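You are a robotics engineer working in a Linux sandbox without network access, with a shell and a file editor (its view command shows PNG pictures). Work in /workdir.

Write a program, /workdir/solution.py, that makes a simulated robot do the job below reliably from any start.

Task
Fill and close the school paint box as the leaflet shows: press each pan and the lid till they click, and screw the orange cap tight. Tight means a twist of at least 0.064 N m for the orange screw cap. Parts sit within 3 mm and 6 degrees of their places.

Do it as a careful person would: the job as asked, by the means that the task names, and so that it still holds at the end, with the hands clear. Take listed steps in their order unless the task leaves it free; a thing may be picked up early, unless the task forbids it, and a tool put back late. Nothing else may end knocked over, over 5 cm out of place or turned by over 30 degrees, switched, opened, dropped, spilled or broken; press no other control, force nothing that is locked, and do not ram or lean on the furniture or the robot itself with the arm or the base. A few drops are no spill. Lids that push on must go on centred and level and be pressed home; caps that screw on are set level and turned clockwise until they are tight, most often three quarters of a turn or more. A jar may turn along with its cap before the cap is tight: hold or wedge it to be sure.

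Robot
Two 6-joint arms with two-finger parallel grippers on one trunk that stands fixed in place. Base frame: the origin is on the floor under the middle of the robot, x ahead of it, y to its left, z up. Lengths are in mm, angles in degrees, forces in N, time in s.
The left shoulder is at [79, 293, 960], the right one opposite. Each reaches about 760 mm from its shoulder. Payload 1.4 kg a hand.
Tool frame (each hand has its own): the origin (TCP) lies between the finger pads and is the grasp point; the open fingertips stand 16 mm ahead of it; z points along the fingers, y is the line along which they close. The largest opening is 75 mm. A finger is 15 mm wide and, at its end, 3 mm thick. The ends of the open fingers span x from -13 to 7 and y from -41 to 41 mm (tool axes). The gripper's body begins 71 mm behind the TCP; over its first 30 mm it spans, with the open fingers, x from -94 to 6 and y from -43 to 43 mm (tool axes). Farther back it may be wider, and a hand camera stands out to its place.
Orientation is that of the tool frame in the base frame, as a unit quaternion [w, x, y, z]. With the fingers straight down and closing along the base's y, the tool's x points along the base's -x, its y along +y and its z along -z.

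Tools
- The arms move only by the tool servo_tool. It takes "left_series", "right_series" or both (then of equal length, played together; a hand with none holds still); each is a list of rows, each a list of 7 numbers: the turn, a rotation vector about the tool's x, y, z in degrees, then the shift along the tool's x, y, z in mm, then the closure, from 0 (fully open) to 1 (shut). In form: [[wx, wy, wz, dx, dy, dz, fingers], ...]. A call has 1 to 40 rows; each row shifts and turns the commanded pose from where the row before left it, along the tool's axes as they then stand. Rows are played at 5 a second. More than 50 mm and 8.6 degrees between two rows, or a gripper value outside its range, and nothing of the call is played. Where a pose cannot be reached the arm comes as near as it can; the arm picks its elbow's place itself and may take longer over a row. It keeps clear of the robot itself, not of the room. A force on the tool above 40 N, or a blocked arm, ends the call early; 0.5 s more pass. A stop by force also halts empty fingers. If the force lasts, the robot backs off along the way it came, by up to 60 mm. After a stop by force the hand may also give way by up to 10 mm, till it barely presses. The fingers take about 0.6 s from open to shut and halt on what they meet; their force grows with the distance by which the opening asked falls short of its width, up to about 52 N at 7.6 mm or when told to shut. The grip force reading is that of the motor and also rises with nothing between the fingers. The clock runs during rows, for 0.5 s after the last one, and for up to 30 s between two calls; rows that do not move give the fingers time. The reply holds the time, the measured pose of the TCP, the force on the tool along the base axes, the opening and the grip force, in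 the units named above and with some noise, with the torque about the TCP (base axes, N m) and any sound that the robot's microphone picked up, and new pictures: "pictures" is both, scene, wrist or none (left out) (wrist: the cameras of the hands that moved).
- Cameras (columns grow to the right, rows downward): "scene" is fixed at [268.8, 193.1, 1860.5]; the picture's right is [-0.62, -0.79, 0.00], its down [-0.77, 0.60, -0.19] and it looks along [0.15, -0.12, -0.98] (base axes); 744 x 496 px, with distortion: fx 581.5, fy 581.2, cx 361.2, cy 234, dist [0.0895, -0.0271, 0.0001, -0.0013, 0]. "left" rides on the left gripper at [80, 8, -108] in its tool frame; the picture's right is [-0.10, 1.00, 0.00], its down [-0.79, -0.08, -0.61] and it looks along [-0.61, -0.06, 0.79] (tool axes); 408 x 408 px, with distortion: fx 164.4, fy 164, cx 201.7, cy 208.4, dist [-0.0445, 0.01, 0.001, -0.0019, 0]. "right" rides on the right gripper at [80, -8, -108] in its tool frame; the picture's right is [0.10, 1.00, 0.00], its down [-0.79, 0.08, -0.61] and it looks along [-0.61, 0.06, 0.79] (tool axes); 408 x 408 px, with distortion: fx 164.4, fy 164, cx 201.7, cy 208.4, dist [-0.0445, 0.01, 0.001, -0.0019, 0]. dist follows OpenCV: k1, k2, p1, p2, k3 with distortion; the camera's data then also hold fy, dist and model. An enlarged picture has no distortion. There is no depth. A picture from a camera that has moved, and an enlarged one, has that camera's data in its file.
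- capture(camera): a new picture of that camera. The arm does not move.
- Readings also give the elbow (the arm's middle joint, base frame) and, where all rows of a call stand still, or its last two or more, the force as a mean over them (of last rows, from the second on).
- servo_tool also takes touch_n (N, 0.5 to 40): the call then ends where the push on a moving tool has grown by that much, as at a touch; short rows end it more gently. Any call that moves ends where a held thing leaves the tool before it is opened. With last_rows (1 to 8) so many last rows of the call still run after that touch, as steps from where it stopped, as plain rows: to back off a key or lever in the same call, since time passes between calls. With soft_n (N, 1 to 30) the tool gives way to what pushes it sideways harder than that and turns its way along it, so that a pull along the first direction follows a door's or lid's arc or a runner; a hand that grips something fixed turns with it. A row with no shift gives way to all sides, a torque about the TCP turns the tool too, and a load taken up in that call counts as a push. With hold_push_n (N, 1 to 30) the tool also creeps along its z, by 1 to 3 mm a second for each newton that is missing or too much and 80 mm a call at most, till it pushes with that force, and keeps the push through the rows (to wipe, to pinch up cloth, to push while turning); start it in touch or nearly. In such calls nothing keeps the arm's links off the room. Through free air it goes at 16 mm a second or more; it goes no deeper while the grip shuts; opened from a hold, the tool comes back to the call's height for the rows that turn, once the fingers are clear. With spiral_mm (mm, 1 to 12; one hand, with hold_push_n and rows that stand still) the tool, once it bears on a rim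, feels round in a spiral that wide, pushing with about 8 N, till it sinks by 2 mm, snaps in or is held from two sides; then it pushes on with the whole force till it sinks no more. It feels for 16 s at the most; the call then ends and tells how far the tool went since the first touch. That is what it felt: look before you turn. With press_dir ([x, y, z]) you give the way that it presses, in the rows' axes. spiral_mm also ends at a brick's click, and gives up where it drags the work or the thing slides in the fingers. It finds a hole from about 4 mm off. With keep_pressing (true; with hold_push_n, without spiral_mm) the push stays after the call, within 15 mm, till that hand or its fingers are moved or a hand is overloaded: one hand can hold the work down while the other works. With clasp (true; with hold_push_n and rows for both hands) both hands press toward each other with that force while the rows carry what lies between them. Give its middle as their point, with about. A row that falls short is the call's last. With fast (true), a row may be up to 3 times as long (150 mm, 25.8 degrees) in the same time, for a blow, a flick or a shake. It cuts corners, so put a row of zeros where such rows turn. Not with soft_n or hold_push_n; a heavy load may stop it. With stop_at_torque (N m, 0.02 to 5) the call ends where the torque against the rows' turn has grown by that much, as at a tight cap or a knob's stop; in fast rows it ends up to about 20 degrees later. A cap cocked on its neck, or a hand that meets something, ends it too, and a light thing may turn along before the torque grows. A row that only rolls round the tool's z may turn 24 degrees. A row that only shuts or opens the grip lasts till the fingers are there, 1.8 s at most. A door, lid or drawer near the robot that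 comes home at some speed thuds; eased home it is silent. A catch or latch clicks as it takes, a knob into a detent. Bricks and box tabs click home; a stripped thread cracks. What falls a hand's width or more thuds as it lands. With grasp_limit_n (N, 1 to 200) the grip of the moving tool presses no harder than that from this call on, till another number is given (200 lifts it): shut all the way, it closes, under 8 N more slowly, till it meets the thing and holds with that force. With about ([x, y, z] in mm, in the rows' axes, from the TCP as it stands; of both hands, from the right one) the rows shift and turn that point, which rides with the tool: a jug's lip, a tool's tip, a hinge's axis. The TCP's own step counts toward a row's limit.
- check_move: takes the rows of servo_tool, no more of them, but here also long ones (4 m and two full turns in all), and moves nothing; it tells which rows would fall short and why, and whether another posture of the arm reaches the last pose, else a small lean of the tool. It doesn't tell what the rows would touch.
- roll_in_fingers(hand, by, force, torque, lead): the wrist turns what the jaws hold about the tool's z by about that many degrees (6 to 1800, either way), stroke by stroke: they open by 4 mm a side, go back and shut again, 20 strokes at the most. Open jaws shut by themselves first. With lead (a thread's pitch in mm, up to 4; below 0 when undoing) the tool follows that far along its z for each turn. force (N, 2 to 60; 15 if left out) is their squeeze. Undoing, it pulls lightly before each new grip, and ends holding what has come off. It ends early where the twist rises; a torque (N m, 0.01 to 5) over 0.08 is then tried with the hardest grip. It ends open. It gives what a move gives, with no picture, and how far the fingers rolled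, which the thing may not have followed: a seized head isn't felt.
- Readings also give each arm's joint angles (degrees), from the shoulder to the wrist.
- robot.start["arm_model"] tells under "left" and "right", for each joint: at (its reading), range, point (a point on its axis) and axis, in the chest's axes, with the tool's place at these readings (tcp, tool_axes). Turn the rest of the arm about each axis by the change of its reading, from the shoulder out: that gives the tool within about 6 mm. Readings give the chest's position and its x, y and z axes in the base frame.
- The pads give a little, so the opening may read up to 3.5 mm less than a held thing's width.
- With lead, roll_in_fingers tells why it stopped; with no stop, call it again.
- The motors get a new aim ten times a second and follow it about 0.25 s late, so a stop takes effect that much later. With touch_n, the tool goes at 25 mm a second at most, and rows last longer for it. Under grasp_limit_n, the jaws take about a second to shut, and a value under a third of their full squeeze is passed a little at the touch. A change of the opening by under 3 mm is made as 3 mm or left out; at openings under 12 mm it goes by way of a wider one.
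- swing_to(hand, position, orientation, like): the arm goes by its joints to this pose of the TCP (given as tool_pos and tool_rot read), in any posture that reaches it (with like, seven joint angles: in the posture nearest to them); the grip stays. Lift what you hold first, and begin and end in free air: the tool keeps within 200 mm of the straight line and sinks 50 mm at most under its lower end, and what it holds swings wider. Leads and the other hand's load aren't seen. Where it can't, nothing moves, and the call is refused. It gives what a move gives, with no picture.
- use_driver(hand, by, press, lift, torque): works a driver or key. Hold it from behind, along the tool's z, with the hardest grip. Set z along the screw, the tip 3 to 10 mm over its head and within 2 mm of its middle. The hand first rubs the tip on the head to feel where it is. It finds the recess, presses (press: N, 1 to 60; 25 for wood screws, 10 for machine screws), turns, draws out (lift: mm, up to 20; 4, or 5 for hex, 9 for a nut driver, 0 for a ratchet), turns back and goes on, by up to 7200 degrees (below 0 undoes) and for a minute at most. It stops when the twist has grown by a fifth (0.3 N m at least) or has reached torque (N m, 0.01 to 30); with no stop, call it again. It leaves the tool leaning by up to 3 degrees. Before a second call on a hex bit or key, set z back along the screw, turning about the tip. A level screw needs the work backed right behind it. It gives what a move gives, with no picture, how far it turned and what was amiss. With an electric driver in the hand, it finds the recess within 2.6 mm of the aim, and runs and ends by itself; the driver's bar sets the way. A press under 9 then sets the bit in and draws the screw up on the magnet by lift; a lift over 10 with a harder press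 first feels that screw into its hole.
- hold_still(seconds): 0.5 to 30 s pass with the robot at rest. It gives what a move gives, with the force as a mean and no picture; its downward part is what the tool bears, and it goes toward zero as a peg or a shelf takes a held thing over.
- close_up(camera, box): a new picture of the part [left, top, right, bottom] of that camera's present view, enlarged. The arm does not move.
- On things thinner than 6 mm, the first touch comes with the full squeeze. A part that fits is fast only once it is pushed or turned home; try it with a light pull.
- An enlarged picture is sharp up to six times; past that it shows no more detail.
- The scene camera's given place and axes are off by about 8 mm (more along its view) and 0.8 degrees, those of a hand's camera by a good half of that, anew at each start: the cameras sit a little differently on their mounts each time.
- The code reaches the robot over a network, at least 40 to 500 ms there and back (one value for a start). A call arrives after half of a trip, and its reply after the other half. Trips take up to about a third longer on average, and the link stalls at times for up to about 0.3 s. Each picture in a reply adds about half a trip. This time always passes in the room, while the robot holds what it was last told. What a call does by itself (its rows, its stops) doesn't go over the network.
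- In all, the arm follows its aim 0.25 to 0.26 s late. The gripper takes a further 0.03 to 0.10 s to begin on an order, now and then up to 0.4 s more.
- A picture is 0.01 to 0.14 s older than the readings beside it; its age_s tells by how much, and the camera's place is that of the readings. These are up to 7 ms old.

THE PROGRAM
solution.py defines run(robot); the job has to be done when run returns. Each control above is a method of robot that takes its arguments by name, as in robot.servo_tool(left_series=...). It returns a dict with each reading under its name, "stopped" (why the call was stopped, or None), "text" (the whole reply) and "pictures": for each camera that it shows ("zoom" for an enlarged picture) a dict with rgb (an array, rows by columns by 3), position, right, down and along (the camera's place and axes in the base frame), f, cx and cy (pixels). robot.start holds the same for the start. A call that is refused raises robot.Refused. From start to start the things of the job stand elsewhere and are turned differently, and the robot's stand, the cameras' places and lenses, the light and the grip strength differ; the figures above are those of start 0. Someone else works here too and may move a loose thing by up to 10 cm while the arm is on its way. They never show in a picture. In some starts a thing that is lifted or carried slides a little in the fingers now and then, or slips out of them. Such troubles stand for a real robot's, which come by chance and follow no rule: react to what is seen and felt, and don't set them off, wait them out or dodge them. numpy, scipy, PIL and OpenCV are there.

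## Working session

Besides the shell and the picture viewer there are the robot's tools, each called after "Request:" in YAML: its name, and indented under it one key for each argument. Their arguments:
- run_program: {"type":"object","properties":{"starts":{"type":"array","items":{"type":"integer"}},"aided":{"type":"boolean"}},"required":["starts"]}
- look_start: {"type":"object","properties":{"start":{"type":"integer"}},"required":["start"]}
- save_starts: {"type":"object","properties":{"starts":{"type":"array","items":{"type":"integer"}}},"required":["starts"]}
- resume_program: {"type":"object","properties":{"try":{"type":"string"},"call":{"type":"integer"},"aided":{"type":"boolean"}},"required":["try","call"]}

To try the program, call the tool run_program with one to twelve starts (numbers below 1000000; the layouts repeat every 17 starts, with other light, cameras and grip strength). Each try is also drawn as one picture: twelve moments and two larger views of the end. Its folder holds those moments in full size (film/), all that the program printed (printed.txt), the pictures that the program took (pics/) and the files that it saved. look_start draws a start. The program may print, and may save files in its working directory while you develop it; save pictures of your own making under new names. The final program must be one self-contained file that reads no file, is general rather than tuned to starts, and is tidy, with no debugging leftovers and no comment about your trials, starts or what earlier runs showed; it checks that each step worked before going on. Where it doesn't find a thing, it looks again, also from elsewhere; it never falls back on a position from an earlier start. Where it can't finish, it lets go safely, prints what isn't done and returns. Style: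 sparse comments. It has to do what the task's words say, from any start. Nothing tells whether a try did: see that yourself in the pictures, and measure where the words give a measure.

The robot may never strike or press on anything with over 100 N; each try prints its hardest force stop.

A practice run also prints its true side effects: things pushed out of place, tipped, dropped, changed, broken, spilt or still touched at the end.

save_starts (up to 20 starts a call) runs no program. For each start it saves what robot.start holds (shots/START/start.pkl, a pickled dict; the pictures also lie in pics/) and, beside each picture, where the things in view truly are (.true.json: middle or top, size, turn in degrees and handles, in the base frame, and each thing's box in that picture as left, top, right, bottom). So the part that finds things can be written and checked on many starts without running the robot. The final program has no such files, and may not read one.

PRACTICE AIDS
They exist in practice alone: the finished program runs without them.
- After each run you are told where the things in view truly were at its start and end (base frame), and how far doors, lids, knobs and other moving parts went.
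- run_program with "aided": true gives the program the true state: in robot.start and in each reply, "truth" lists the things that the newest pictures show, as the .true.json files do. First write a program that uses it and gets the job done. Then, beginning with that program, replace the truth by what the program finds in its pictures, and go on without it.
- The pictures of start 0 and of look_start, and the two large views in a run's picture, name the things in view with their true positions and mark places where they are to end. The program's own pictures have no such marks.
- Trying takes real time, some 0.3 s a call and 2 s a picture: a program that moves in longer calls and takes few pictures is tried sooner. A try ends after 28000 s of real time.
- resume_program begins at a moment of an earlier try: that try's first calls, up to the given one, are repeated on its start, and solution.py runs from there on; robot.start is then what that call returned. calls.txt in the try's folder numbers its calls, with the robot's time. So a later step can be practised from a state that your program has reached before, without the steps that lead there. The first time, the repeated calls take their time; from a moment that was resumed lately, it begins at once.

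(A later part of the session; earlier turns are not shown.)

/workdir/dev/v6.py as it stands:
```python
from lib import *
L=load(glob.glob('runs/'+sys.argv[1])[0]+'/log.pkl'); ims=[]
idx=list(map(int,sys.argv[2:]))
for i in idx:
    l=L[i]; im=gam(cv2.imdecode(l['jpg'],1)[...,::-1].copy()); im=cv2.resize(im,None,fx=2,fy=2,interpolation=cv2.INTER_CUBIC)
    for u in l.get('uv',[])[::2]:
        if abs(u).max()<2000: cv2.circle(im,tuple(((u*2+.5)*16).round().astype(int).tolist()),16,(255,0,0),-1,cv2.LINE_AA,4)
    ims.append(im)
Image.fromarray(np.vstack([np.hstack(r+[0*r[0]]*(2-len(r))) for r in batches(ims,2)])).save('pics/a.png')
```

```bash
cd /workdir && w(){ echo "--- $1"; awk -F'[[|]' -v a=$2 -v b=$3 '$2>=a && $2<=b' runs/047_start$1/trace.txt | grep -v 'box [lr] ' | cut -c1-$4; }; w 292 235 262 170; grep -A12 "plan.* at \[ *1[012][0-9]" runs/046_start309/trace.txt | head -14 | cut -c1-150; w 297 1400 1447 130 | grep -v "hold \|slid";  w 297 1505 1570 130 | grep -v "hold \|slid"; python dev/v6.py 047_start292 70 71 72 73; cp pics/a.png pics/b.png; python dev/v6.py 047_start297 389 404 536 548
```

```text
--- 292
[236|65]   identify [-138.8   56.2    5. ] ('cap', 0.98, array([-138. ,   57.8,    7.5]), 1)
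[244|67]   identify [-172.5  301.2    5. ] ('dabber', 0.95, array([-173.1,  303.3,    2.5]), 154)
[254|69]   identify [-93.8 433.8   5. ] ('eraser', 0.87, array([-91.8, 435. ,   2.9]), 18)
[254|69] plan left at [122.4  56.   11.6] w 34.0 tilt 52 cost 15.2 g [-1.6 17.7 10. ] askew 10 margin 6
[261|70]    track find<take 0.69 80 [-0.8 -0.4  1.3  0.4 -0.4  0.3] open 48.1
[209|69] plan left at [122.1  56.   11.4] w 34.0 tilt 51 cost 14.8 g [-1.6 15.4  8.2] askew 10 margin 4
[216|70]    track find<take 0.74 85 [-1.2  0.   0.8 -1.3 -2.2  0.1] open 48.1
[220|71]    track find<take 0.77 62 [-2.1  1.8  0.2  0.   0.3  2.7] open 48.1
[224|72]    track find<take 0.9 62 [-3.8  0.8  0.1  0.9  1.1  0.9] open 48.1
[226|73]    track find<take 0.72 64 [-3.6  1.8  0.3 -0.1 -0.5  3. ] open 48.1
[230|74]    slid? 0.62 72 [ 0.1 -0.2 -3.  -0.   2.   0.1]
[230|74]    hold take 0.69 76 1 [ 0.5 -0.3 -3.6  0.2  1.7 -0.3] open 33.5
[230|74]  taken 33.5 paint []
[230|74]  bring put_down [-112.   -78.    36.6] tilt 54 up [0. 0. 1.]
[232|75]    slid? 0.79 74 [-1.7 -0.3  2.  -0.2 -0.   0.1]
[232|75]    hold bring 0.75 76 2 [-0.1 -0.1  0.1 -0.1  0.1  0.2] open 33.5
[236|75]   let_go 50.0 [-0.3  0.6  2.2] [ 1.  2. -2.] at [-121.1  -72.7   19. ] yaw -30 w 33.5
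[242|75] ===== white pan cpu 23 [183, 170]
--
--- 297
[1410|363]   offset line_up [-1.8 -0.2 -2.7 -0.4  0.3  0.1] F [0.5 0.7 0.3]
[1413|365]   offset line_up [-2.  -0.2 -1.7 -0.4  0.4  0.1] F [-9.7 -1.9  1.2]
[1416|367]   offset line_up [ 0.6  1.1 -0.1  0.1 -0.3  0.2] F [-2.3 -0.9 -0.3]
[1420|369]   offset line_up [-1.3  0.4 -0.7 -0.1  0.2  0.1] F [0.4 0.4 0.6]
[1426|371]   offset feel_in [-0.6  0.2 -0.9  0.  -0.1  0.1] F [-2.9 -0.8  1.3]
[1426|371]   let_go 44.0 [-2.9 -0.8  1.3] [-5.  1.  5.] at [ 39.3 -92.6  32.5] yaw -90 w 33.3
[1432|373]    seat well 1 0.76 27 [ 0.5 -0.4  0.4  0.2  0.4 -0. ]
[1432|373] ** SETBACK water well the part may not be in its place transfer advance persist
[1434|373]  look_again well [ 39.  -88.   16.5]
[1443|379]    seat well 3 0.95 81 [ 0.5 -0.4  1.1  0.1  0.2 -0. ]
[1443|379]   in_box True [ 39.5 -88.4  17.6] [ -0.2  -0.3 100. ]
[1447|381]    seat well 1 0.98 27 [ 0.3 -0.5  1.3  0.1  0.1  0. ]
[1447|381]    seat well 1 0.26 27 [-0.4  0.3 -1.7 -0.  -0.1 -0. ]
[1447|381]    seat well 1 0.32 27 [-0.5 -0.4 -2.   0.1 -0.1  0. ]
[1447|381] ===== cap cpu 62 [196, 190]
[1447|381] plan right at [-148.6  114.1    5.7] w 31.7 tilt 30 cost 1.9 g [ 0.   5.8 15. ] askew 0 margin 40
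--- 297
[1509|399]   offset line_up [ 1.3 -0.5  0.9  0.3  0.1  0.3] F [-0.3 -0.8 -0.4]
[1512|401]   offset line_up [ 0.5  0.5  1.   0.  -0.1 -0.1] F [-2.2  1.4 -0.5]
[1516|403]   offset feel_in [-2.5  2.7 -5.6  0.7  0.8 -0.1] F [ 7.3 -6.   2.2]
[1520|405]   offset feel_in [ 0.3  0.8 -5.6  0.6  0.6 -0.1] F [-0.6 -0.1  1.2]
[1524|407]   offset feel_in [-0.2  1.3 -5.8  0.6  0.7  0.2] F [-0.6 -0.3  2.4]
[1528|409]   offset feel_in [ 0.1  0.8 -5.5  0.6  0.8  0.2] F [-0.1  0.2  1.9]
[1532|411]   offset feel_in [-0.7  1.3 -5.5  0.6  0.7 -0.1] F [ 1.3 -1.9  2.5]
[1537|413]   offset feel_in [-0.4  0.3 -5.4  0.7  0.8 -0.1] F [ 3.7 -2.6  2.7]
[1541|415]   offset feel_in [ 0.3 -0.2 -5.4  0.7  0.9 -0. ] F [-0.6  0.   2. ]
[1549|418]   offset line_up [ 0.1 -1.   4.1  0.  -0.3 -0.3] F [ 5.7 -3.4  1.5]
[1552|420]   offset line_up [ 1.  -2.1  3.7 -0.2 -0.2  0.1] F [ 2.3 -1.7  0.7]
[1556|422]   offset line_up [-0.8 -0.4 -1.7 -0.1 -0.1  0.1] F [ 1.  -0.3 -0.4]
[1559|424]   offset line_up [-0.9 -0.2 -1.8  0.1  0.1  0. ] F [ 1.3 -1.3  0.1]
[1564|426]   offset feel_in [-3.2  1.8 -5.5  0.6  0.8  0.1] F [ 2.5 -1.7  3.7]
[1569|428]   offset feel_in [-2.2  1.3 -5.5  0.7  0.9 -0.2] F [0.6 0.8 1.9]
```

View /workdir/pics/b.png

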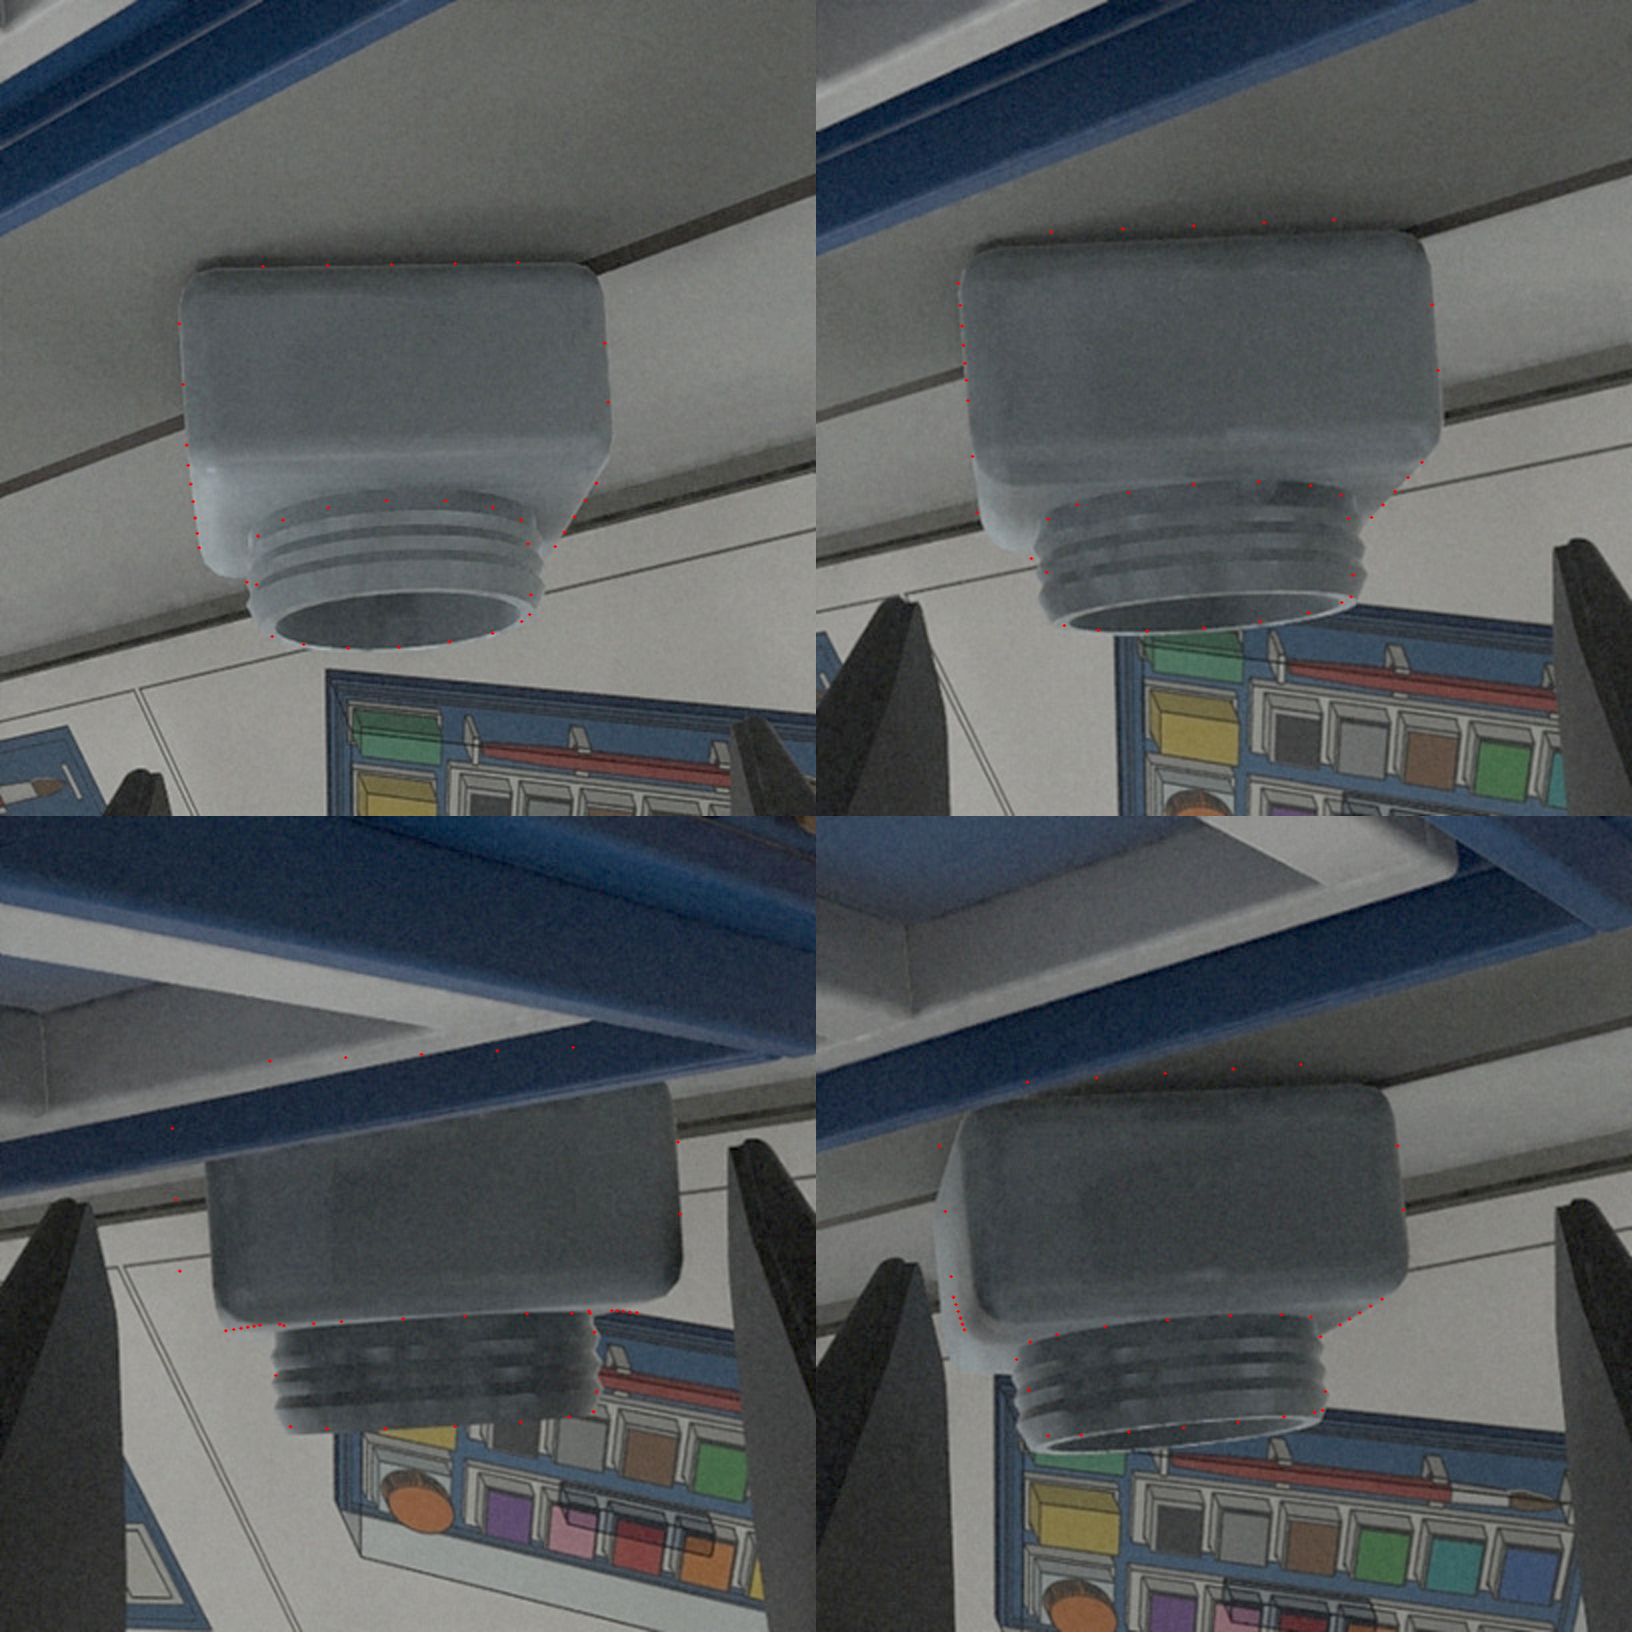

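View /workdir/pics/a.png

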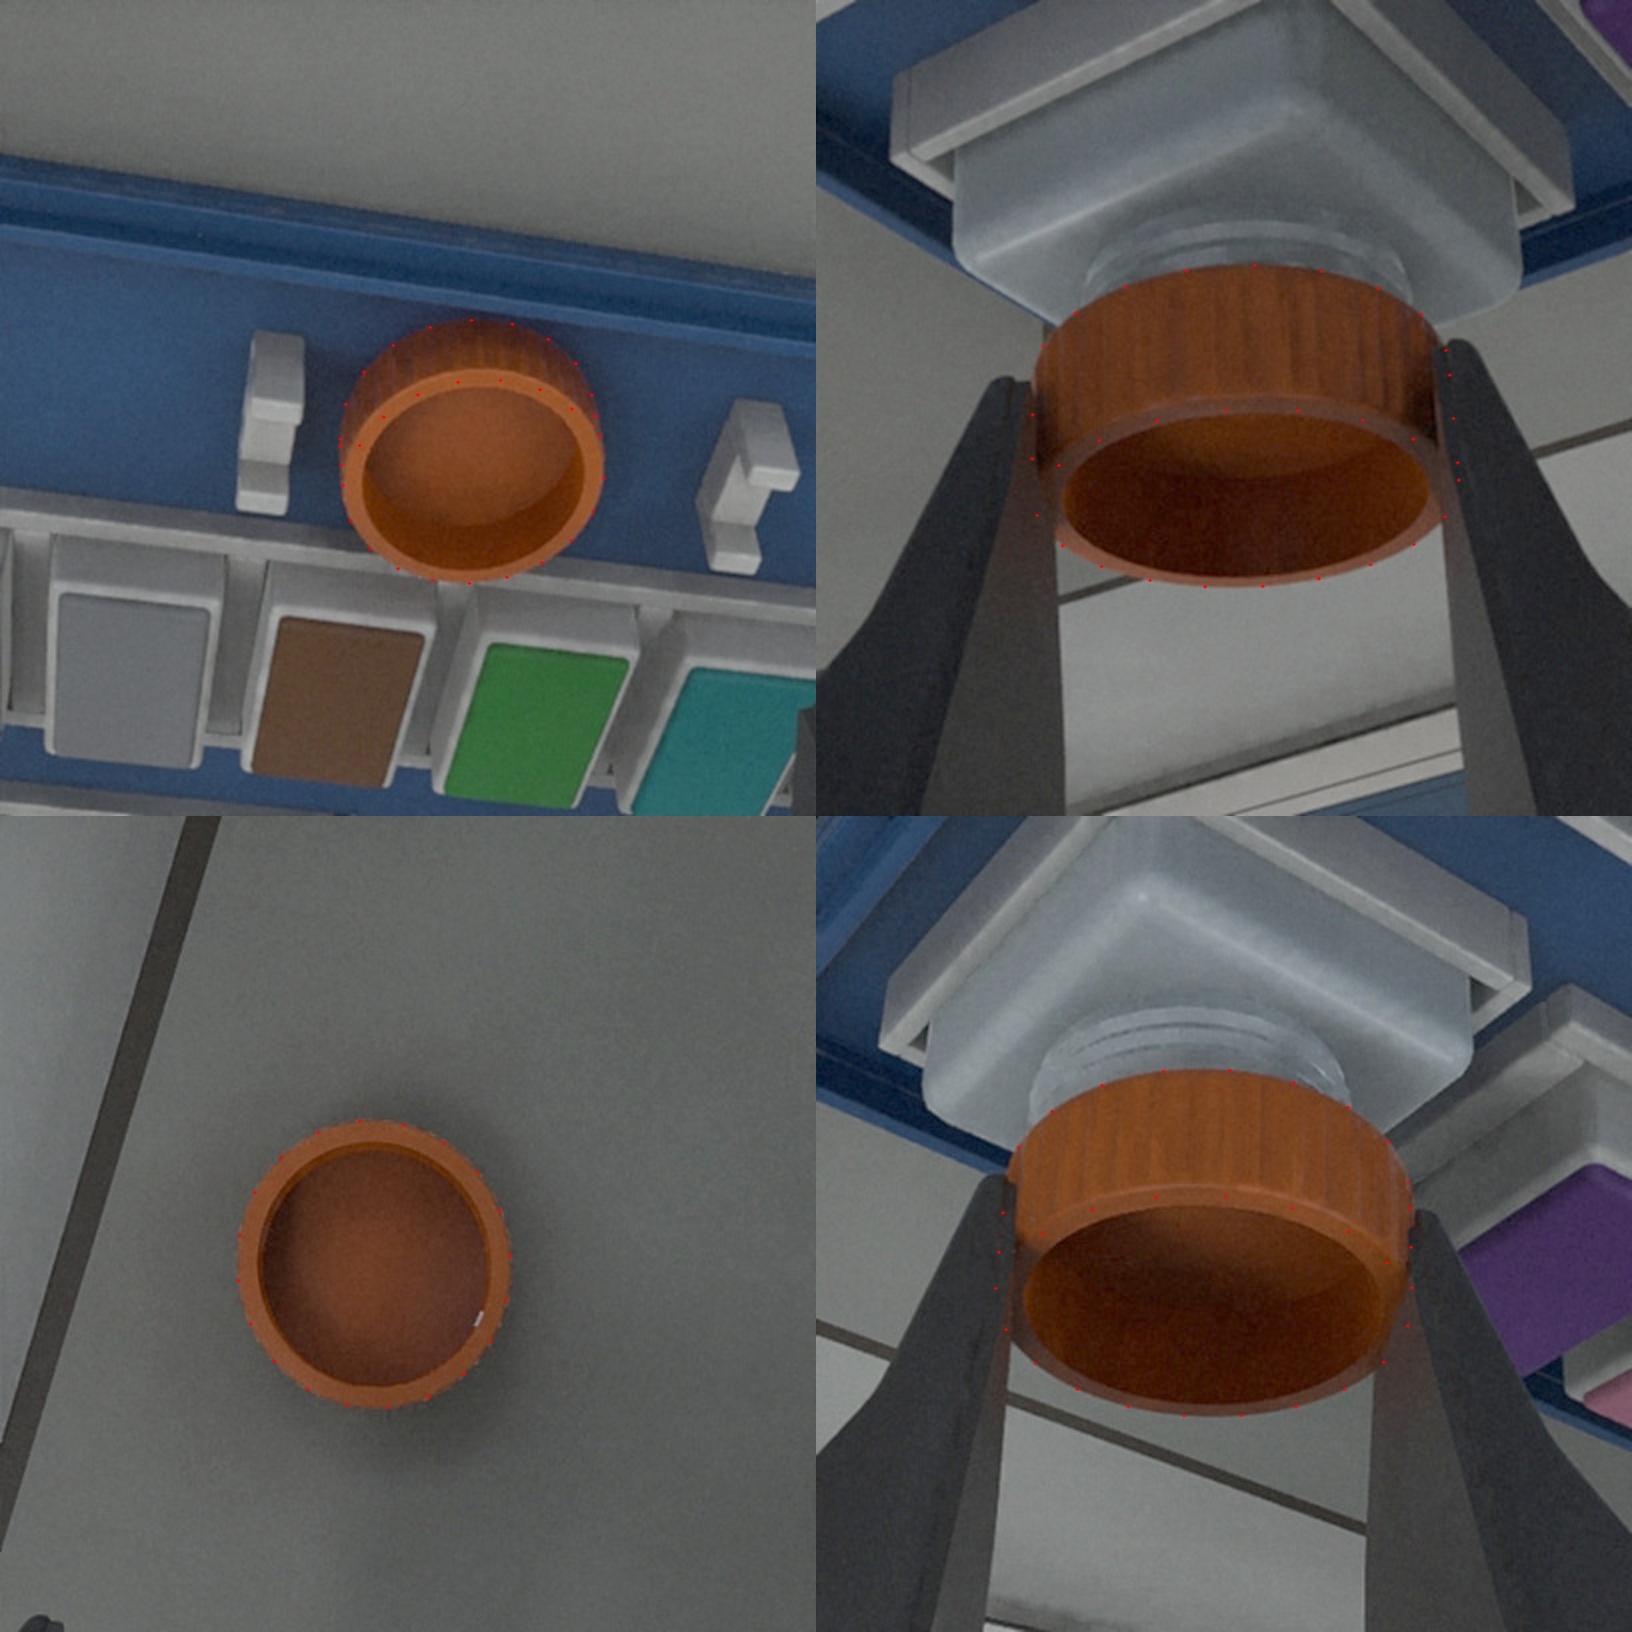

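```bash
cd /workdir && wc -l src/*.py && cat src/70_job.py
```

```text
    29 src/00_head.py
   138 src/10_geom.py
   101 src/15_calib.py
   170 src/20_view.py
    40 src/25_hand.py
    61 src/30_box.py
    58 src/35_terrain.py
   218 src/40_shapes.py
   144 src/45_search.py
   167 src/46_spot.py
   277 src/50_arm.py
   100 src/55_grasp.py
    16 src/57_steps.py
   109 src/58_plan.py
   290 src/60_bench.py
   455 src/70_job.py
  2373 total


# ---------------------------------------------------------------- the job

HOVER = 3.0  # how far above the rim of its place a part is lined up
PUSHES = (7, 14, 20, 26)
THREAD = 3.0  # how far the cap sinks as it is screwed down
CAP_TIPS, CAP_OPENING = 25.0, 50.0  # the fingertips' height and the opening between two strokes on the cap
CREEP = 2.5  # degrees a row: a faster stroke overshoots its stop, and the rebound lifts the well out
TAPS = [0.62 * np.sqrt(k) * rot(Z, 2.4 * k) @ X for k in (0, *range(18))]  # where it is aimed on each further try


def widest_opening(tool, width, terrain, gaps):
    """The widest of the openings, each a gap more than the width, at which the fingers meet nothing new."""
    room = [terrain.clearance(apply(tool, hand_points(width + extra))) for extra in (0, *gaps)]
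    fitting = itertools.takewhile(lambda k: room[k + 1] > min(room[0] - 1, 0), range(len(gaps)))
    return min(width + gaps[max(fitting, default=0)], OPEN)


def lift_for(shape):
    """How far a part is lifted to be clear of what stands around it. A large one dips farther as the arm sags."""
    return max(29, 0.45 * norm(shape.half))


def in_the_way(part):
    """Whether the lid lies on the box, or another part behind it, where the pans would hide it."""
    if part.shape is LID:
        return any(over_box(point, 3) for point in apply(part.pose, LID.rim))
    return part.spot[0] > BOX_HALF[0] and abs(part.spot[1]) < BOX_HALF[1] + 30


def is_in_place(place, step):
    shape, miss = step.shape, place[:3, 3] - step.goal[:3, 3]
    if shape in (CAP, BRUSH):
        angle = np.arccos(min(place[:3, 2] @ step.goal[:3, 2], 1))
    else:
        angle = angle_between(place[:3, :3], step.goal[:3, :3], shape.turns)
    return norm(miss[:2]) < 3 and -5 < miss[2] < 2.5 and angle < min(6 * DEG, 3 / shape.half.max())


class Job:
    """Carries out the leaflet's steps.

    failed (grasps), pokes and heard concern the step in hand; views and stumbles (setbacks) the part that is held.
    """

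    def __init__(self, robot):
        self.bench, self.done, self.reviewed = Bench(robot), {}, False
        self.failed, self.pokes, self.heard, self.views, self.stumbles = [], 0, 0, [], 0

    @property
    def clicked(self):
        return self.bench.arms[0].clicked_since(self.heard)

    def carry_out(self):
        self.bench.start_up()
        self.bench.survey()
        for step in STEPS[len(PAINTS):]:
            self.persist(self.clear_away, step)
        for step in STEPS:
            self.fit_in(step)

    def review(self, struck):
        """Makes sure that all parts have stayed in their places, with more care if the lid may have struck them."""
        for step in STEPS[:-1]:
            part = self.done[step.name]
            if step.shape is PAN and sum(self.bench.clicks) < len(PAINTS):
                self.persist(self.clear_away, STEPS[-1])
                with contextlib.suppress(Setback):
                    self.poke(part, step)
            elif step.shape not in (PAN, WELL) and not self.has_stayed(part, step, struck):
                self.persist(self.clear_away, STEPS[-1])
                part.home = False
                self.fit_in(step, self.done.pop(step.name))
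        self.reviewed, self.heard = True, len(self.bench.clicks)

    def has_stayed(self, part, step, struck):
        arm = self.bench.nearest_arm(part.spot)
        self.bench.go_and_see(arm, part.spot, 230)
        if self.seat_seen(arm, part, part.pose).share < (0.6 if step.shape is CAP else 0.8):
            return False
        return not struck or step.shape is CAP or is_in_place(self.rest_seen(part, step), step)

    def fit_in(self, step, doubted=None):
        self.done[step.name] = self.persist(self.advance, step, doubted)

    def persist(self, attempt, step, doubted=None):
        """Repeats an attempt with the step's part until it is through, recovering from setbacks. Returns the part."""
        bench, part = self.bench, doubted
        self.failed, self.pokes, self.heard = [], 0, len(bench.clicks)
        for _ in range(20):
            try:
                if doubted:
                    self.recover(part, step)
                part, doubted = part if self.clicked and part else bench.held() or bench.part_for(step), None
                if attempt(part, step):
                    return part
            except Setback:
                doubted, self.stumbles = part, self.stumbles + 1
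        raise Failure(f"the {step.name} does not go in")

    def clear_away(self, part, step):
        if part.holder or in_the_way(part):
            self.transfer(part, step, False)
        return not part.holder and not in_the_way(part)

    def advance(self, part, step):
        """One transfer, push or twist that gets the part nearer to being home."""
        if self.shows_bottom(part) and not part.holder:
            part.pose, part.paints = part.pose @ pose(rot(X, np.pi)), []
        if self.clicked and step.shape in CLICKING and not part.holder:
            part.pose, part.home = step.goal, True
        elif step.shape is LID and not self.reviewed:
            self.review(in_the_way(part))
        elif part.holder or self.pokes > 2 or not is_in_place(part.pose, step):
            self.pokes = 0
            self.transfer(part, step, part.shape is not PAN or bool(part.paints))
        elif step.shape in CLICKING:
            self.pokes += 1
            self.poke(part, step)
        elif step.shape is CAP:
            self.tighten(part, step)
        else:
            part.pose = self.rest_seen(part, step)
            part.home = is_in_place(part.pose, step)
        return part.home

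    def shows_bottom(self, part):
        """A pan that looks white is upside down if the white one is in already, or if it will not click."""
        return part.looks_white and not self.clicked and (bool(self.done) or self.pokes > 2)

    def transfer(self, part, step, direct):
        """Takes a part to its goal, if it may go there direct, or to a spot on the board from which that is easier."""
        plan = self.plan_for(part, step)
        if not part.holder and not self.take(part, plan, step, direct):
            return
        arm, direct = part.holder, direct or bool(part.paints)
        cost, goal = plan.to_goal(arm, part.hold, part.width)
        direct &= part is self.bench.part_for(step) and not self.shows_bottom(part) and cost <= min(plan.to_spot(part)[0], 99)
        if not (direct and self.stumbles % 4 < 3 and self.insert(part, plan, step, goal)):
            self.put_down(part, plan)
            if direct:
                self.failed.append((arm, arm.tool))

    def plan_for(self, part, step):
        for arm in self.bench.arms:
            arm.cal.unpin()
        return Plan(self.bench.arms, self.bench.terrain(part), part.shape, step.goal, self.bench.shunned)

    def recover(self, part, step):
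        """Gets the hands into free air, and finds out where the part is."""
        seated = self.clicked and step.shape in CLICKING
        if part.holder and (seated or part.shortfall > 6):
            part.pose, part.holder = part.holder.tool @ part.hold, None
        for arm in self.bench.arms:
            if not arm.parked:
                if part.holder is not arm and arm.asked == 0:
                    arm.let_go(min(max(arm.opening + 6, 20), OPEN))
                arm.slide(raised(arm.tool, lift_for(part.shape) + 6), pace=12, may_stop=True)
        if not part.holder and not seated:
            self.reviewed = False
            self.bench.look_again(part)

    def find(self, arm, part, place, first=False):
        """The pose in which the arm's camera sees a part that is expected about a place, at its last known height.

        After the first look, it is taken to have stayed there unless the picture clearly shows otherwise.
        """
        sight = unit(place[:3, 3] - arm.cal.camera(arm.q)[:3, 3])
        place = moved(place, sight * (part.spot[2] - place[2, 3]) * sight[2] / (sight[2] ** 2 + 0.15))
        spread, clarity = sigmas((4, 4, 2), (2, 2, 5)), part.shape.clarity
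        model = unhidden(part.shape, self.bench.terrain(part))
        view = arm.look(apply(place, part.shape.corners), 12 if first else 6)
        fit = track(part.shape, view, place, spread, Z, model)
        if first and fit.share < 0.65 * clarity:
            view = arm.look(apply(place, part.shape.corners), 30)
            fit = max(fit, track(part.shape, view, place, 1.5 * spread, Z, model, 25), key=lambda each: each.share)
        stranger = Part(part.shape, fit.pose)
        stranger.note_paint(view, fit.pose)
        if fit.share < 0.5 * clarity or (norm(gap(place, fit.pose)[:3]) > 10 and part.unlikeness(stranger) > 0.1):
            raise Setback("the part is not where it was")
        part.paints += stranger.paints
        if first or norm(gap(place, fit.pose) / sigmas(4, 4)) < 1:
            return fit.pose
        steady = Fit(model, [view], place, sigmas(1.5, 1.2), (3, 2, 1, 0.7))
        return fit.pose if fit.merit > steady.merit + 0.15 * steady.count else steady.pose

    def take(self, part, plan, step, direct):
        """Picks a part up. Returns False if, seen from close by, it lies so that another grasp is needed."""
        _, arm, expected, grasp, hold, part.width = plan.first_grasp(part.pose, direct, self.failed)
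        self.failed.append((arm, expected @ grasp))
        opening = widest_opening(expected @ grasp, part.width, plan.roomy, (7, 10, 14))
        self.bench.use(arm).travel(backed(expected @ grasp, 32), self.bench.airspace(), opening=opening)
        if over_box(part.spot):
            self.bench.sight_box(arm, part.spot, 110)
        place = self.find(arm, part, expected, True)
        if norm(gap(expected, place)[3:]) > 12 * DEG or arm.room(place @ grasp)[1] < -4:
            part.pose = place
            return False
        for height in (12, 0, 0):
            if norm(gap(arm.tool, place @ grasp)[:3]) < 1.2:
                break
            arm.slide(backed(place @ grasp, height), pace=10 if height else 4)
            arm.settle(1.0)
            place = self.find(arm, part, place)
        arm.grip(0, grasp_limit_n=step.grip)
        part.pose, part.holder, self.views, self.stumbles = place, arm, [], 0
        if abs(part.shortfall - 1.5) > 4.5:
            part.holder = None
            arm.let_go(opening)
            raise Setback("the fingers missed the part")
        part.hold = part.first_hold = part.taken_hold = moved(hold, gap(hold, inv(arm.tool) @ place) * (1, 0, 1, 0, 1, 0))
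        lifted = raised(arm.cal.tool(arm.goal), lift_for(part.shape))
        too_near_leaflet = max(apply(place, LID.corners)[:, 0].max() - 95, 0) * (part.shape is LID)
        arm.slide(lifted, moved(lifted, -too_near_leaflet * X), pace=12)
        self.check_hold(part)
        self.failed.pop()
        return True

    def check_hold(self, part):
        """Measures how the part sits between the fingers, from the latest pictures since it last slid.

        Unless they clearly show otherwise, it is taken to be where it was gripped; it slides only as its weight pulls it.
        """
        arm, shape, model = part.holder, part.shape, unhidden(part.shape, self.bench.terrain(), True)
        if part.shortfall > 6:
            raise Setback("the part has slipped out")
        view = arm.look(apply(arm.tool @ part.hold, shape.corners), 7)
        view.cam, view.frame = arm.cal.mount(), view.tool
        sight = unit(part.hold[:3, 3] - view.eye)
        across = np.r_[np.cross(Y, sight), 0, 0, 0]
        along = np.r_[sight * (1, 0, 1) * (2 if shape in (PAN, WELL, CAP) else 0.5), 0, 0, 0]
        spread = np.diag(sigmas(0.4, (0.7, 2.5, 0.7)) ** 2) + np.outer(across, across) + np.outer(along, along)
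        steady = Fit(model, [view], part.hold, spread, (1.5, 1, 0.7))
        if steady.share < 0.8 * shape.clarity:
            up = np.r_[view.tool[2, :3] * (1, 0, 1), 0, 0, 0]
            loose = spread + 16 * np.outer(up, up) + np.diag(sigmas(0, (0, 8, 0)) ** 2)
            slid = track(shape, view, part.hold, loose, Y, model)
            clearer = slid.share > 0.6 * shape.clarity and slid.merit > steady.merit + 0.2 * steady.count
            if clearer and gap(part.taken_hold, slid.pose) @ up < 3:
                part.hold, part.first_hold, self.views = slid.pose, slid.pose, []
        self.views = self.views[-3:] + [view]
        part.hold = Fit(model, self.views, part.hold, spread, (1.5, 1, 0.7), part.first_hold).pose

    def bring(self, part, place):
        carried = apply(part.hold, part.shape.rim)
        part.holder.travel(place @ inv(part.hold), self.bench.airspace(), carried, above=lift_for(part.shape) - 9)
        part.holder.settle(4.0, 2)
        self.check_hold(part)

    def release(self, part, terrain, gaps):
        """Lets go and rises in stages, opening wider as the room allows, so that nothing is lifted along."""
        arm, terrain = part.holder, terrain.widened(2)
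        part.pose, part.holder = arm.tool @ part.hold, None
        arm.let_go(widest_opening(arm.tool, part.width, terrain, gaps), 1.5 if self.clicked else 0.7)
        for height in (5, 7, 20):
            wedged = arm.opening > arm.asked + 1.5
            wider = widest_opening(arm.tool, part.width, terrain, gaps)
            arm.rise(height, opening=max(wider, arm.opening + 4 if wedged else arm.asked))

    def put_down(self, part, plan):
        arm = part.holder
        arm.cal.unpin()
        place = plan.to_spot(part)[1]
        self.bring(part, raised(place, lift_for(part.shape) - 5))
        arm.slide(raised(place, 3) @ inv(part.hold), pace=6)
        arm.touch_down()
        if (arm.tool @ part.hold)[2, 3] > place[2, 3] + 6.5 and len(plan.spots) and self.stumbles < 3:
            self.bench.shunned.add(apply(place, part.shape.corners))
            raise Setback("something is in the way")
        self.release(part, plan.terrain, (7, 10, 16))
        part.pose = raised(part.pose, place[2, 3] - part.spot[2])
        if np.sort(abs(part.pose[2, :3]))[1] > 0.12:
            self.bench.look_again(part)

    def offset(self, part, place):
        """The step from where the held part is seen to be to the given pose."""
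        self.check_hold(part)
        view = self.bench.sight_box(part.holder, place[:3, 3], max(75, norm(part.shape.half)), False)
        miss = gap(view.tool @ part.hold, place)
        if norm(miss[:3]) > 25:
            raise Setback("the part is far off its place")
        return miss

    def insert(self, part, plan, step, goal):
        """Sets the held part into its place, presses it if it has to click, and lets go. Returns whether it went in."""
        arm, aims, above = part.holder, iter(TAPS), raised(goal, lift_for(part.shape))
        self.bring(part, above)
        if not any(self.bench.sight_box(arm, goal[:3, 3], radius).sure for radius in (110, 170)):
            return False
        for _ in range(3):
            if not np.isfinite(plan.to_goal(arm, part.hold, part.width)[0]):
                break
            arm.slide(above @ inv(part.hold))
            arm.settle(2.0)
            self.line_up(part, raised(goal, step.depth + HOVER))
            if self.feel_in(part, goal, step.depth, itertools.islice(aims, 6)):
                if part.shape in CLICKING and not self.clicked:
                    arm.press(goal[:3, 3], PUSHES)
                self.release(part, plan.terrain, (3.5, 5, 7, 10))
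                part.pose = goal
                if part.shape not in CLICKING and self.seat_seen(arm, part, goal).share < 0.85:
                    raise Setback("the part may not be in its place")
                return True
            arm.slide(raised(arm.tool, lift_for(part.shape) - 10), pace=6)
            self.check_hold(part)
        return False

    def line_up(self, part, place):
        arm = part.holder
        arm.slide(raised(place, 10) @ inv(part.hold), raised(place, -2) @ inv(part.hold), pace=2.5)
        for _ in range(4):
            miss = self.offset(part, place)
            if abs(miss[:2]).max() < 0.6 and abs(miss[2]) < 2 and abs(miss[3:]).max() * norm(part.shape.half) < 0.8:
                break
            arm.nudge(0.8 * carry_over(place[:3, 3], arm.tool[:3, 3]) @ miss)
            arm.dip(8)

    def feel_in(self, part, goal, depth, aims):
        """Sets the part down lightly, again and again and aiming anew each time, until it sinks past the rim."""
        arm, floor = part.holder, -0.55 * depth
        arm.dip(0, HOVER + depth + 3)
        for aim in (*aims, None):
            miss = self.offset(part, goal)
            if self.clicked or (miss[2] > floor and norm(miss[:2]) < 3):
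                return True
            if aim is None or norm(miss[:2]) > 8:
                return False
            floor = min(floor, max(miss[2], -depth - 2) + 0.6 * depth)
            # The part rests on the rim, so its height shows how far off its distance from the camera is.
            sight = unit(goal[:3, 3] - arm.cal.camera(arm.q)[:3, 3])
            miss[:3] += aim - sight * np.clip(miss[2] + depth, -1.5, 1.5) * sight[2] / (sight[2] ** 2 + 0.4)
            arm.nudge(0.8 * carry_over(goal[:3, 3], arm.tool[:3, 3]) @ (miss * (1, 1, 0, 0, 0, 1)))
            arm.dip(depth + 10)

    def seat_view(self, arm, part, place):
        self.bench.sight_box(arm, place[:3, 3], max(75, norm(part.shape.half)), False)
        return arm.look(apply(place, part.shape.corners), 8)

    def seat_seen(self, arm, part, place):
        """The fit of a part to a place in the box, as the arm's camera sees it from where it is."""
        return seat_fit(part.shape, self.bench.sight_blockers(part), [self.seat_view(arm, part, place)], place)

    def rest_seen(self, part, step):
        """The pose of a part in its place, seen from the side: it lies either flat or with one end on the rim."""
        arm, terrain, rise = self.bench.nearest_arm(part.spot), self.bench.sight_blockers(part), 0.44 * step.depth
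        self.bench.go_and_see(arm, part.spot, 200, wish=7 * (X - Z))
        view = self.seat_view(arm, part, step.goal)
        rests = [moved(step.goal, (0, 0, abs(end) * rise, end * rise / part.shape.half.max())) for end in (0, 1, -1)]
        shares = [seat_fit(part.shape, terrain, [view], rest).share for rest in rests]
        return rests[np.argmax(np.add(shares, (0.12, 0, 0)))]

    def poke(self, part, step):
        """Presses a part that lies in its place home, with the shut fingertips."""
        arms, terrain = self.bench.arms, self.bench.terrain().widened(3)
        top = np.r_[step.goal[:2, 3], terrain.at(part.spot)]
        turns = facing(YAWS[:, None], TILTS[TILTS >= 0]).reshape(-1, 3, 3)
        tools = pose(turns, top + 6 * Z - turns @ (3, 0, TIP))
        costs = np.array([strain(arm, tools, 0, terrain, (0, 0), 2) + slant(tools) + arm.parked for arm in arms])
        side, k = np.unravel_index(costs.argmin(), costs.shape)
        if not np.isfinite(costs[side, k]):
            return
        arm = self.bench.use(arms[side])
        arm.travel(raised(tools[k], 15), self.bench.airspace(), opening=0)
        self.bench.sight_box(arm, top, 110)
        arm.slide(tools[k], pace=4)
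        arm.settle()
        arm.touch_down()
        arm.press(top, PUSHES)
        arm.slide(raised(arm.tool, 30), pace=10)
        arm.grip(OPEN)
        if not self.clicked:
            raise Setback("the part does not click")

    def stroke_for(self, cap, axis):
        """The arm and the tool poses about the cap's axis, in clockwise order, that turn it best."""
        terrain, options = self.bench.terrain(cap).widened(1), []
        turns = facing(-np.arange(48)[:, None] * TURN_STEP, TILTS)
        tools = pose(turns, -turns @ NIP)
        tools[..., 2, 3] = CAP_TIPS - (turns[..., 2, :] @ finger_sections(0)[0, :3].reshape(-1, 3).T).min(-1)
        for arm in self.bench.arms:
            worst = costs = strain(arm, axis @ tools, 2 * CAP.half[0], terrain, (0, 12, 18), 4) + slant(tools) / 2
            for length in range(1, 19):
                worst = np.maximum(worst, np.roll(costs, -length, 0))
                first, tilt = np.unravel_index(worst.argmin(), worst.shape)
                options.append((worst.min() + 16 / length, arm, tools[first, tilt], length * TURN_STEP))
        cost, arm, start, sweep = min(options, key=lambda option: option[0])
        if not np.isfinite(cost):
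            raise Failure("no hand can turn the cap")
        return arm, pose(rot(Z, -np.arange(0, sweep + 1, CREEP) * DEG)) @ start

    def tighten(self, cap, step):
        """Turns the cap stroke by stroke until it has sunk and twice in a row stops the turn at once."""
        axis, halfway = pose(None, step.goal[:3, 3] * (1, 1, 0)), raised(step.goal, -THREAD / 2)
        arm, stroke = self.stroke_for(cap, axis)
        self.bench.use(arm).travel(raised(axis, 25) @ stroke[0], self.bench.airspace(), opening=CAP_OPENING)
        stops = 0
        for _ in range(30):
            fit = self.seat_seen(arm, cap, halfway)
            if fit.share < 0.6:
                raise Setback("the cap is not on its neck")
            cap.pose, axis = pose(None, fit.pose[:3, 3]), pose(None, fit.pose[:3, 3] * (1, 1, 0))
            if stops > 1 and cap.spot[2] < halfway[2, 3] + 0.3:
                arm.rise(20)
                cap.home = True
                return
            stopped, turned = self.turn_cap(arm, axis @ stroke, cap)
            stops = stops + 1 if stopped and turned * CREEP < 15 else 0
            arm.let_go(CAP_OPENING)
            arm.rise(14)
            arm.follow(arm.cal.joints(raised(axis, 14) @ stroke[:max(turned, 1):3][::-1])[0])
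        raise Failure("the cap does not get tight")

    def turn_cap(self, arm, stroke, cap):
        """One stroke with a light push. Returns whether the twist stopped it, and after how many of its poses."""
        for height in (12, 0):
            arm.slide(raised(stroke[0], height), pace=6)
            arm.settle(1.0)
        self.bench.sight_box(arm, cap.spot, 75, False)
        arm.slide(stroke[0], pace=6)
        arm.settle()
        if arm.grip(0, may_stop=True, grasp_limit_n=20) or abs(arm.opening + 1.2 - 2 * CAP.half[0]) > 2:
            return False, 0
        start, commands = arm.tool, []
        for arm.goal in arm.cal.joints(stroke)[0]:
            commands.append(arm.goal + arm.trim + arm.load(-3 * Z, cap.spot))
        arm.play(commands[:1] * 2)
        stop = arm.play(commands[1:] + commands[-1:] * 2, may_stop=True, stop_at_torque=0.16)
        return "torque" in (stop or ""), round(-gap(start, arm.tool)[5] / (CREEP * DEG))

    def left_to_do(self):
        return [step for step in STEPS if step.name not in self.done]

    def stand_clear(self):
        """Puts down whatever is still held, and takes the arms away."""
        troubles, part = (Failure, Setback, self.bench.robot.Refused), self.bench.held()
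        if part:
            with contextlib.suppress(*troubles):
                self.put_down(part, self.plan_for(part, self.left_to_do()[0]))
        for arm in self.bench.arms:
            if arm.asked == 0:
                with contextlib.suppress(*troubles):
                    arm.touch_down()
                    arm.let_go(min(arm.opening + 8, OPEN))
            with contextlib.suppress(*troubles):
                self.bench.park(arm)


def run(robot):
    job = Job(robot)
    try:
        job.carry_out()
    except Exception as reason:
        print(f"Stopped: {reason}. Not done:", ", ".join(step.name for step in job.left_to_do()))
    job.stand_clear()
```

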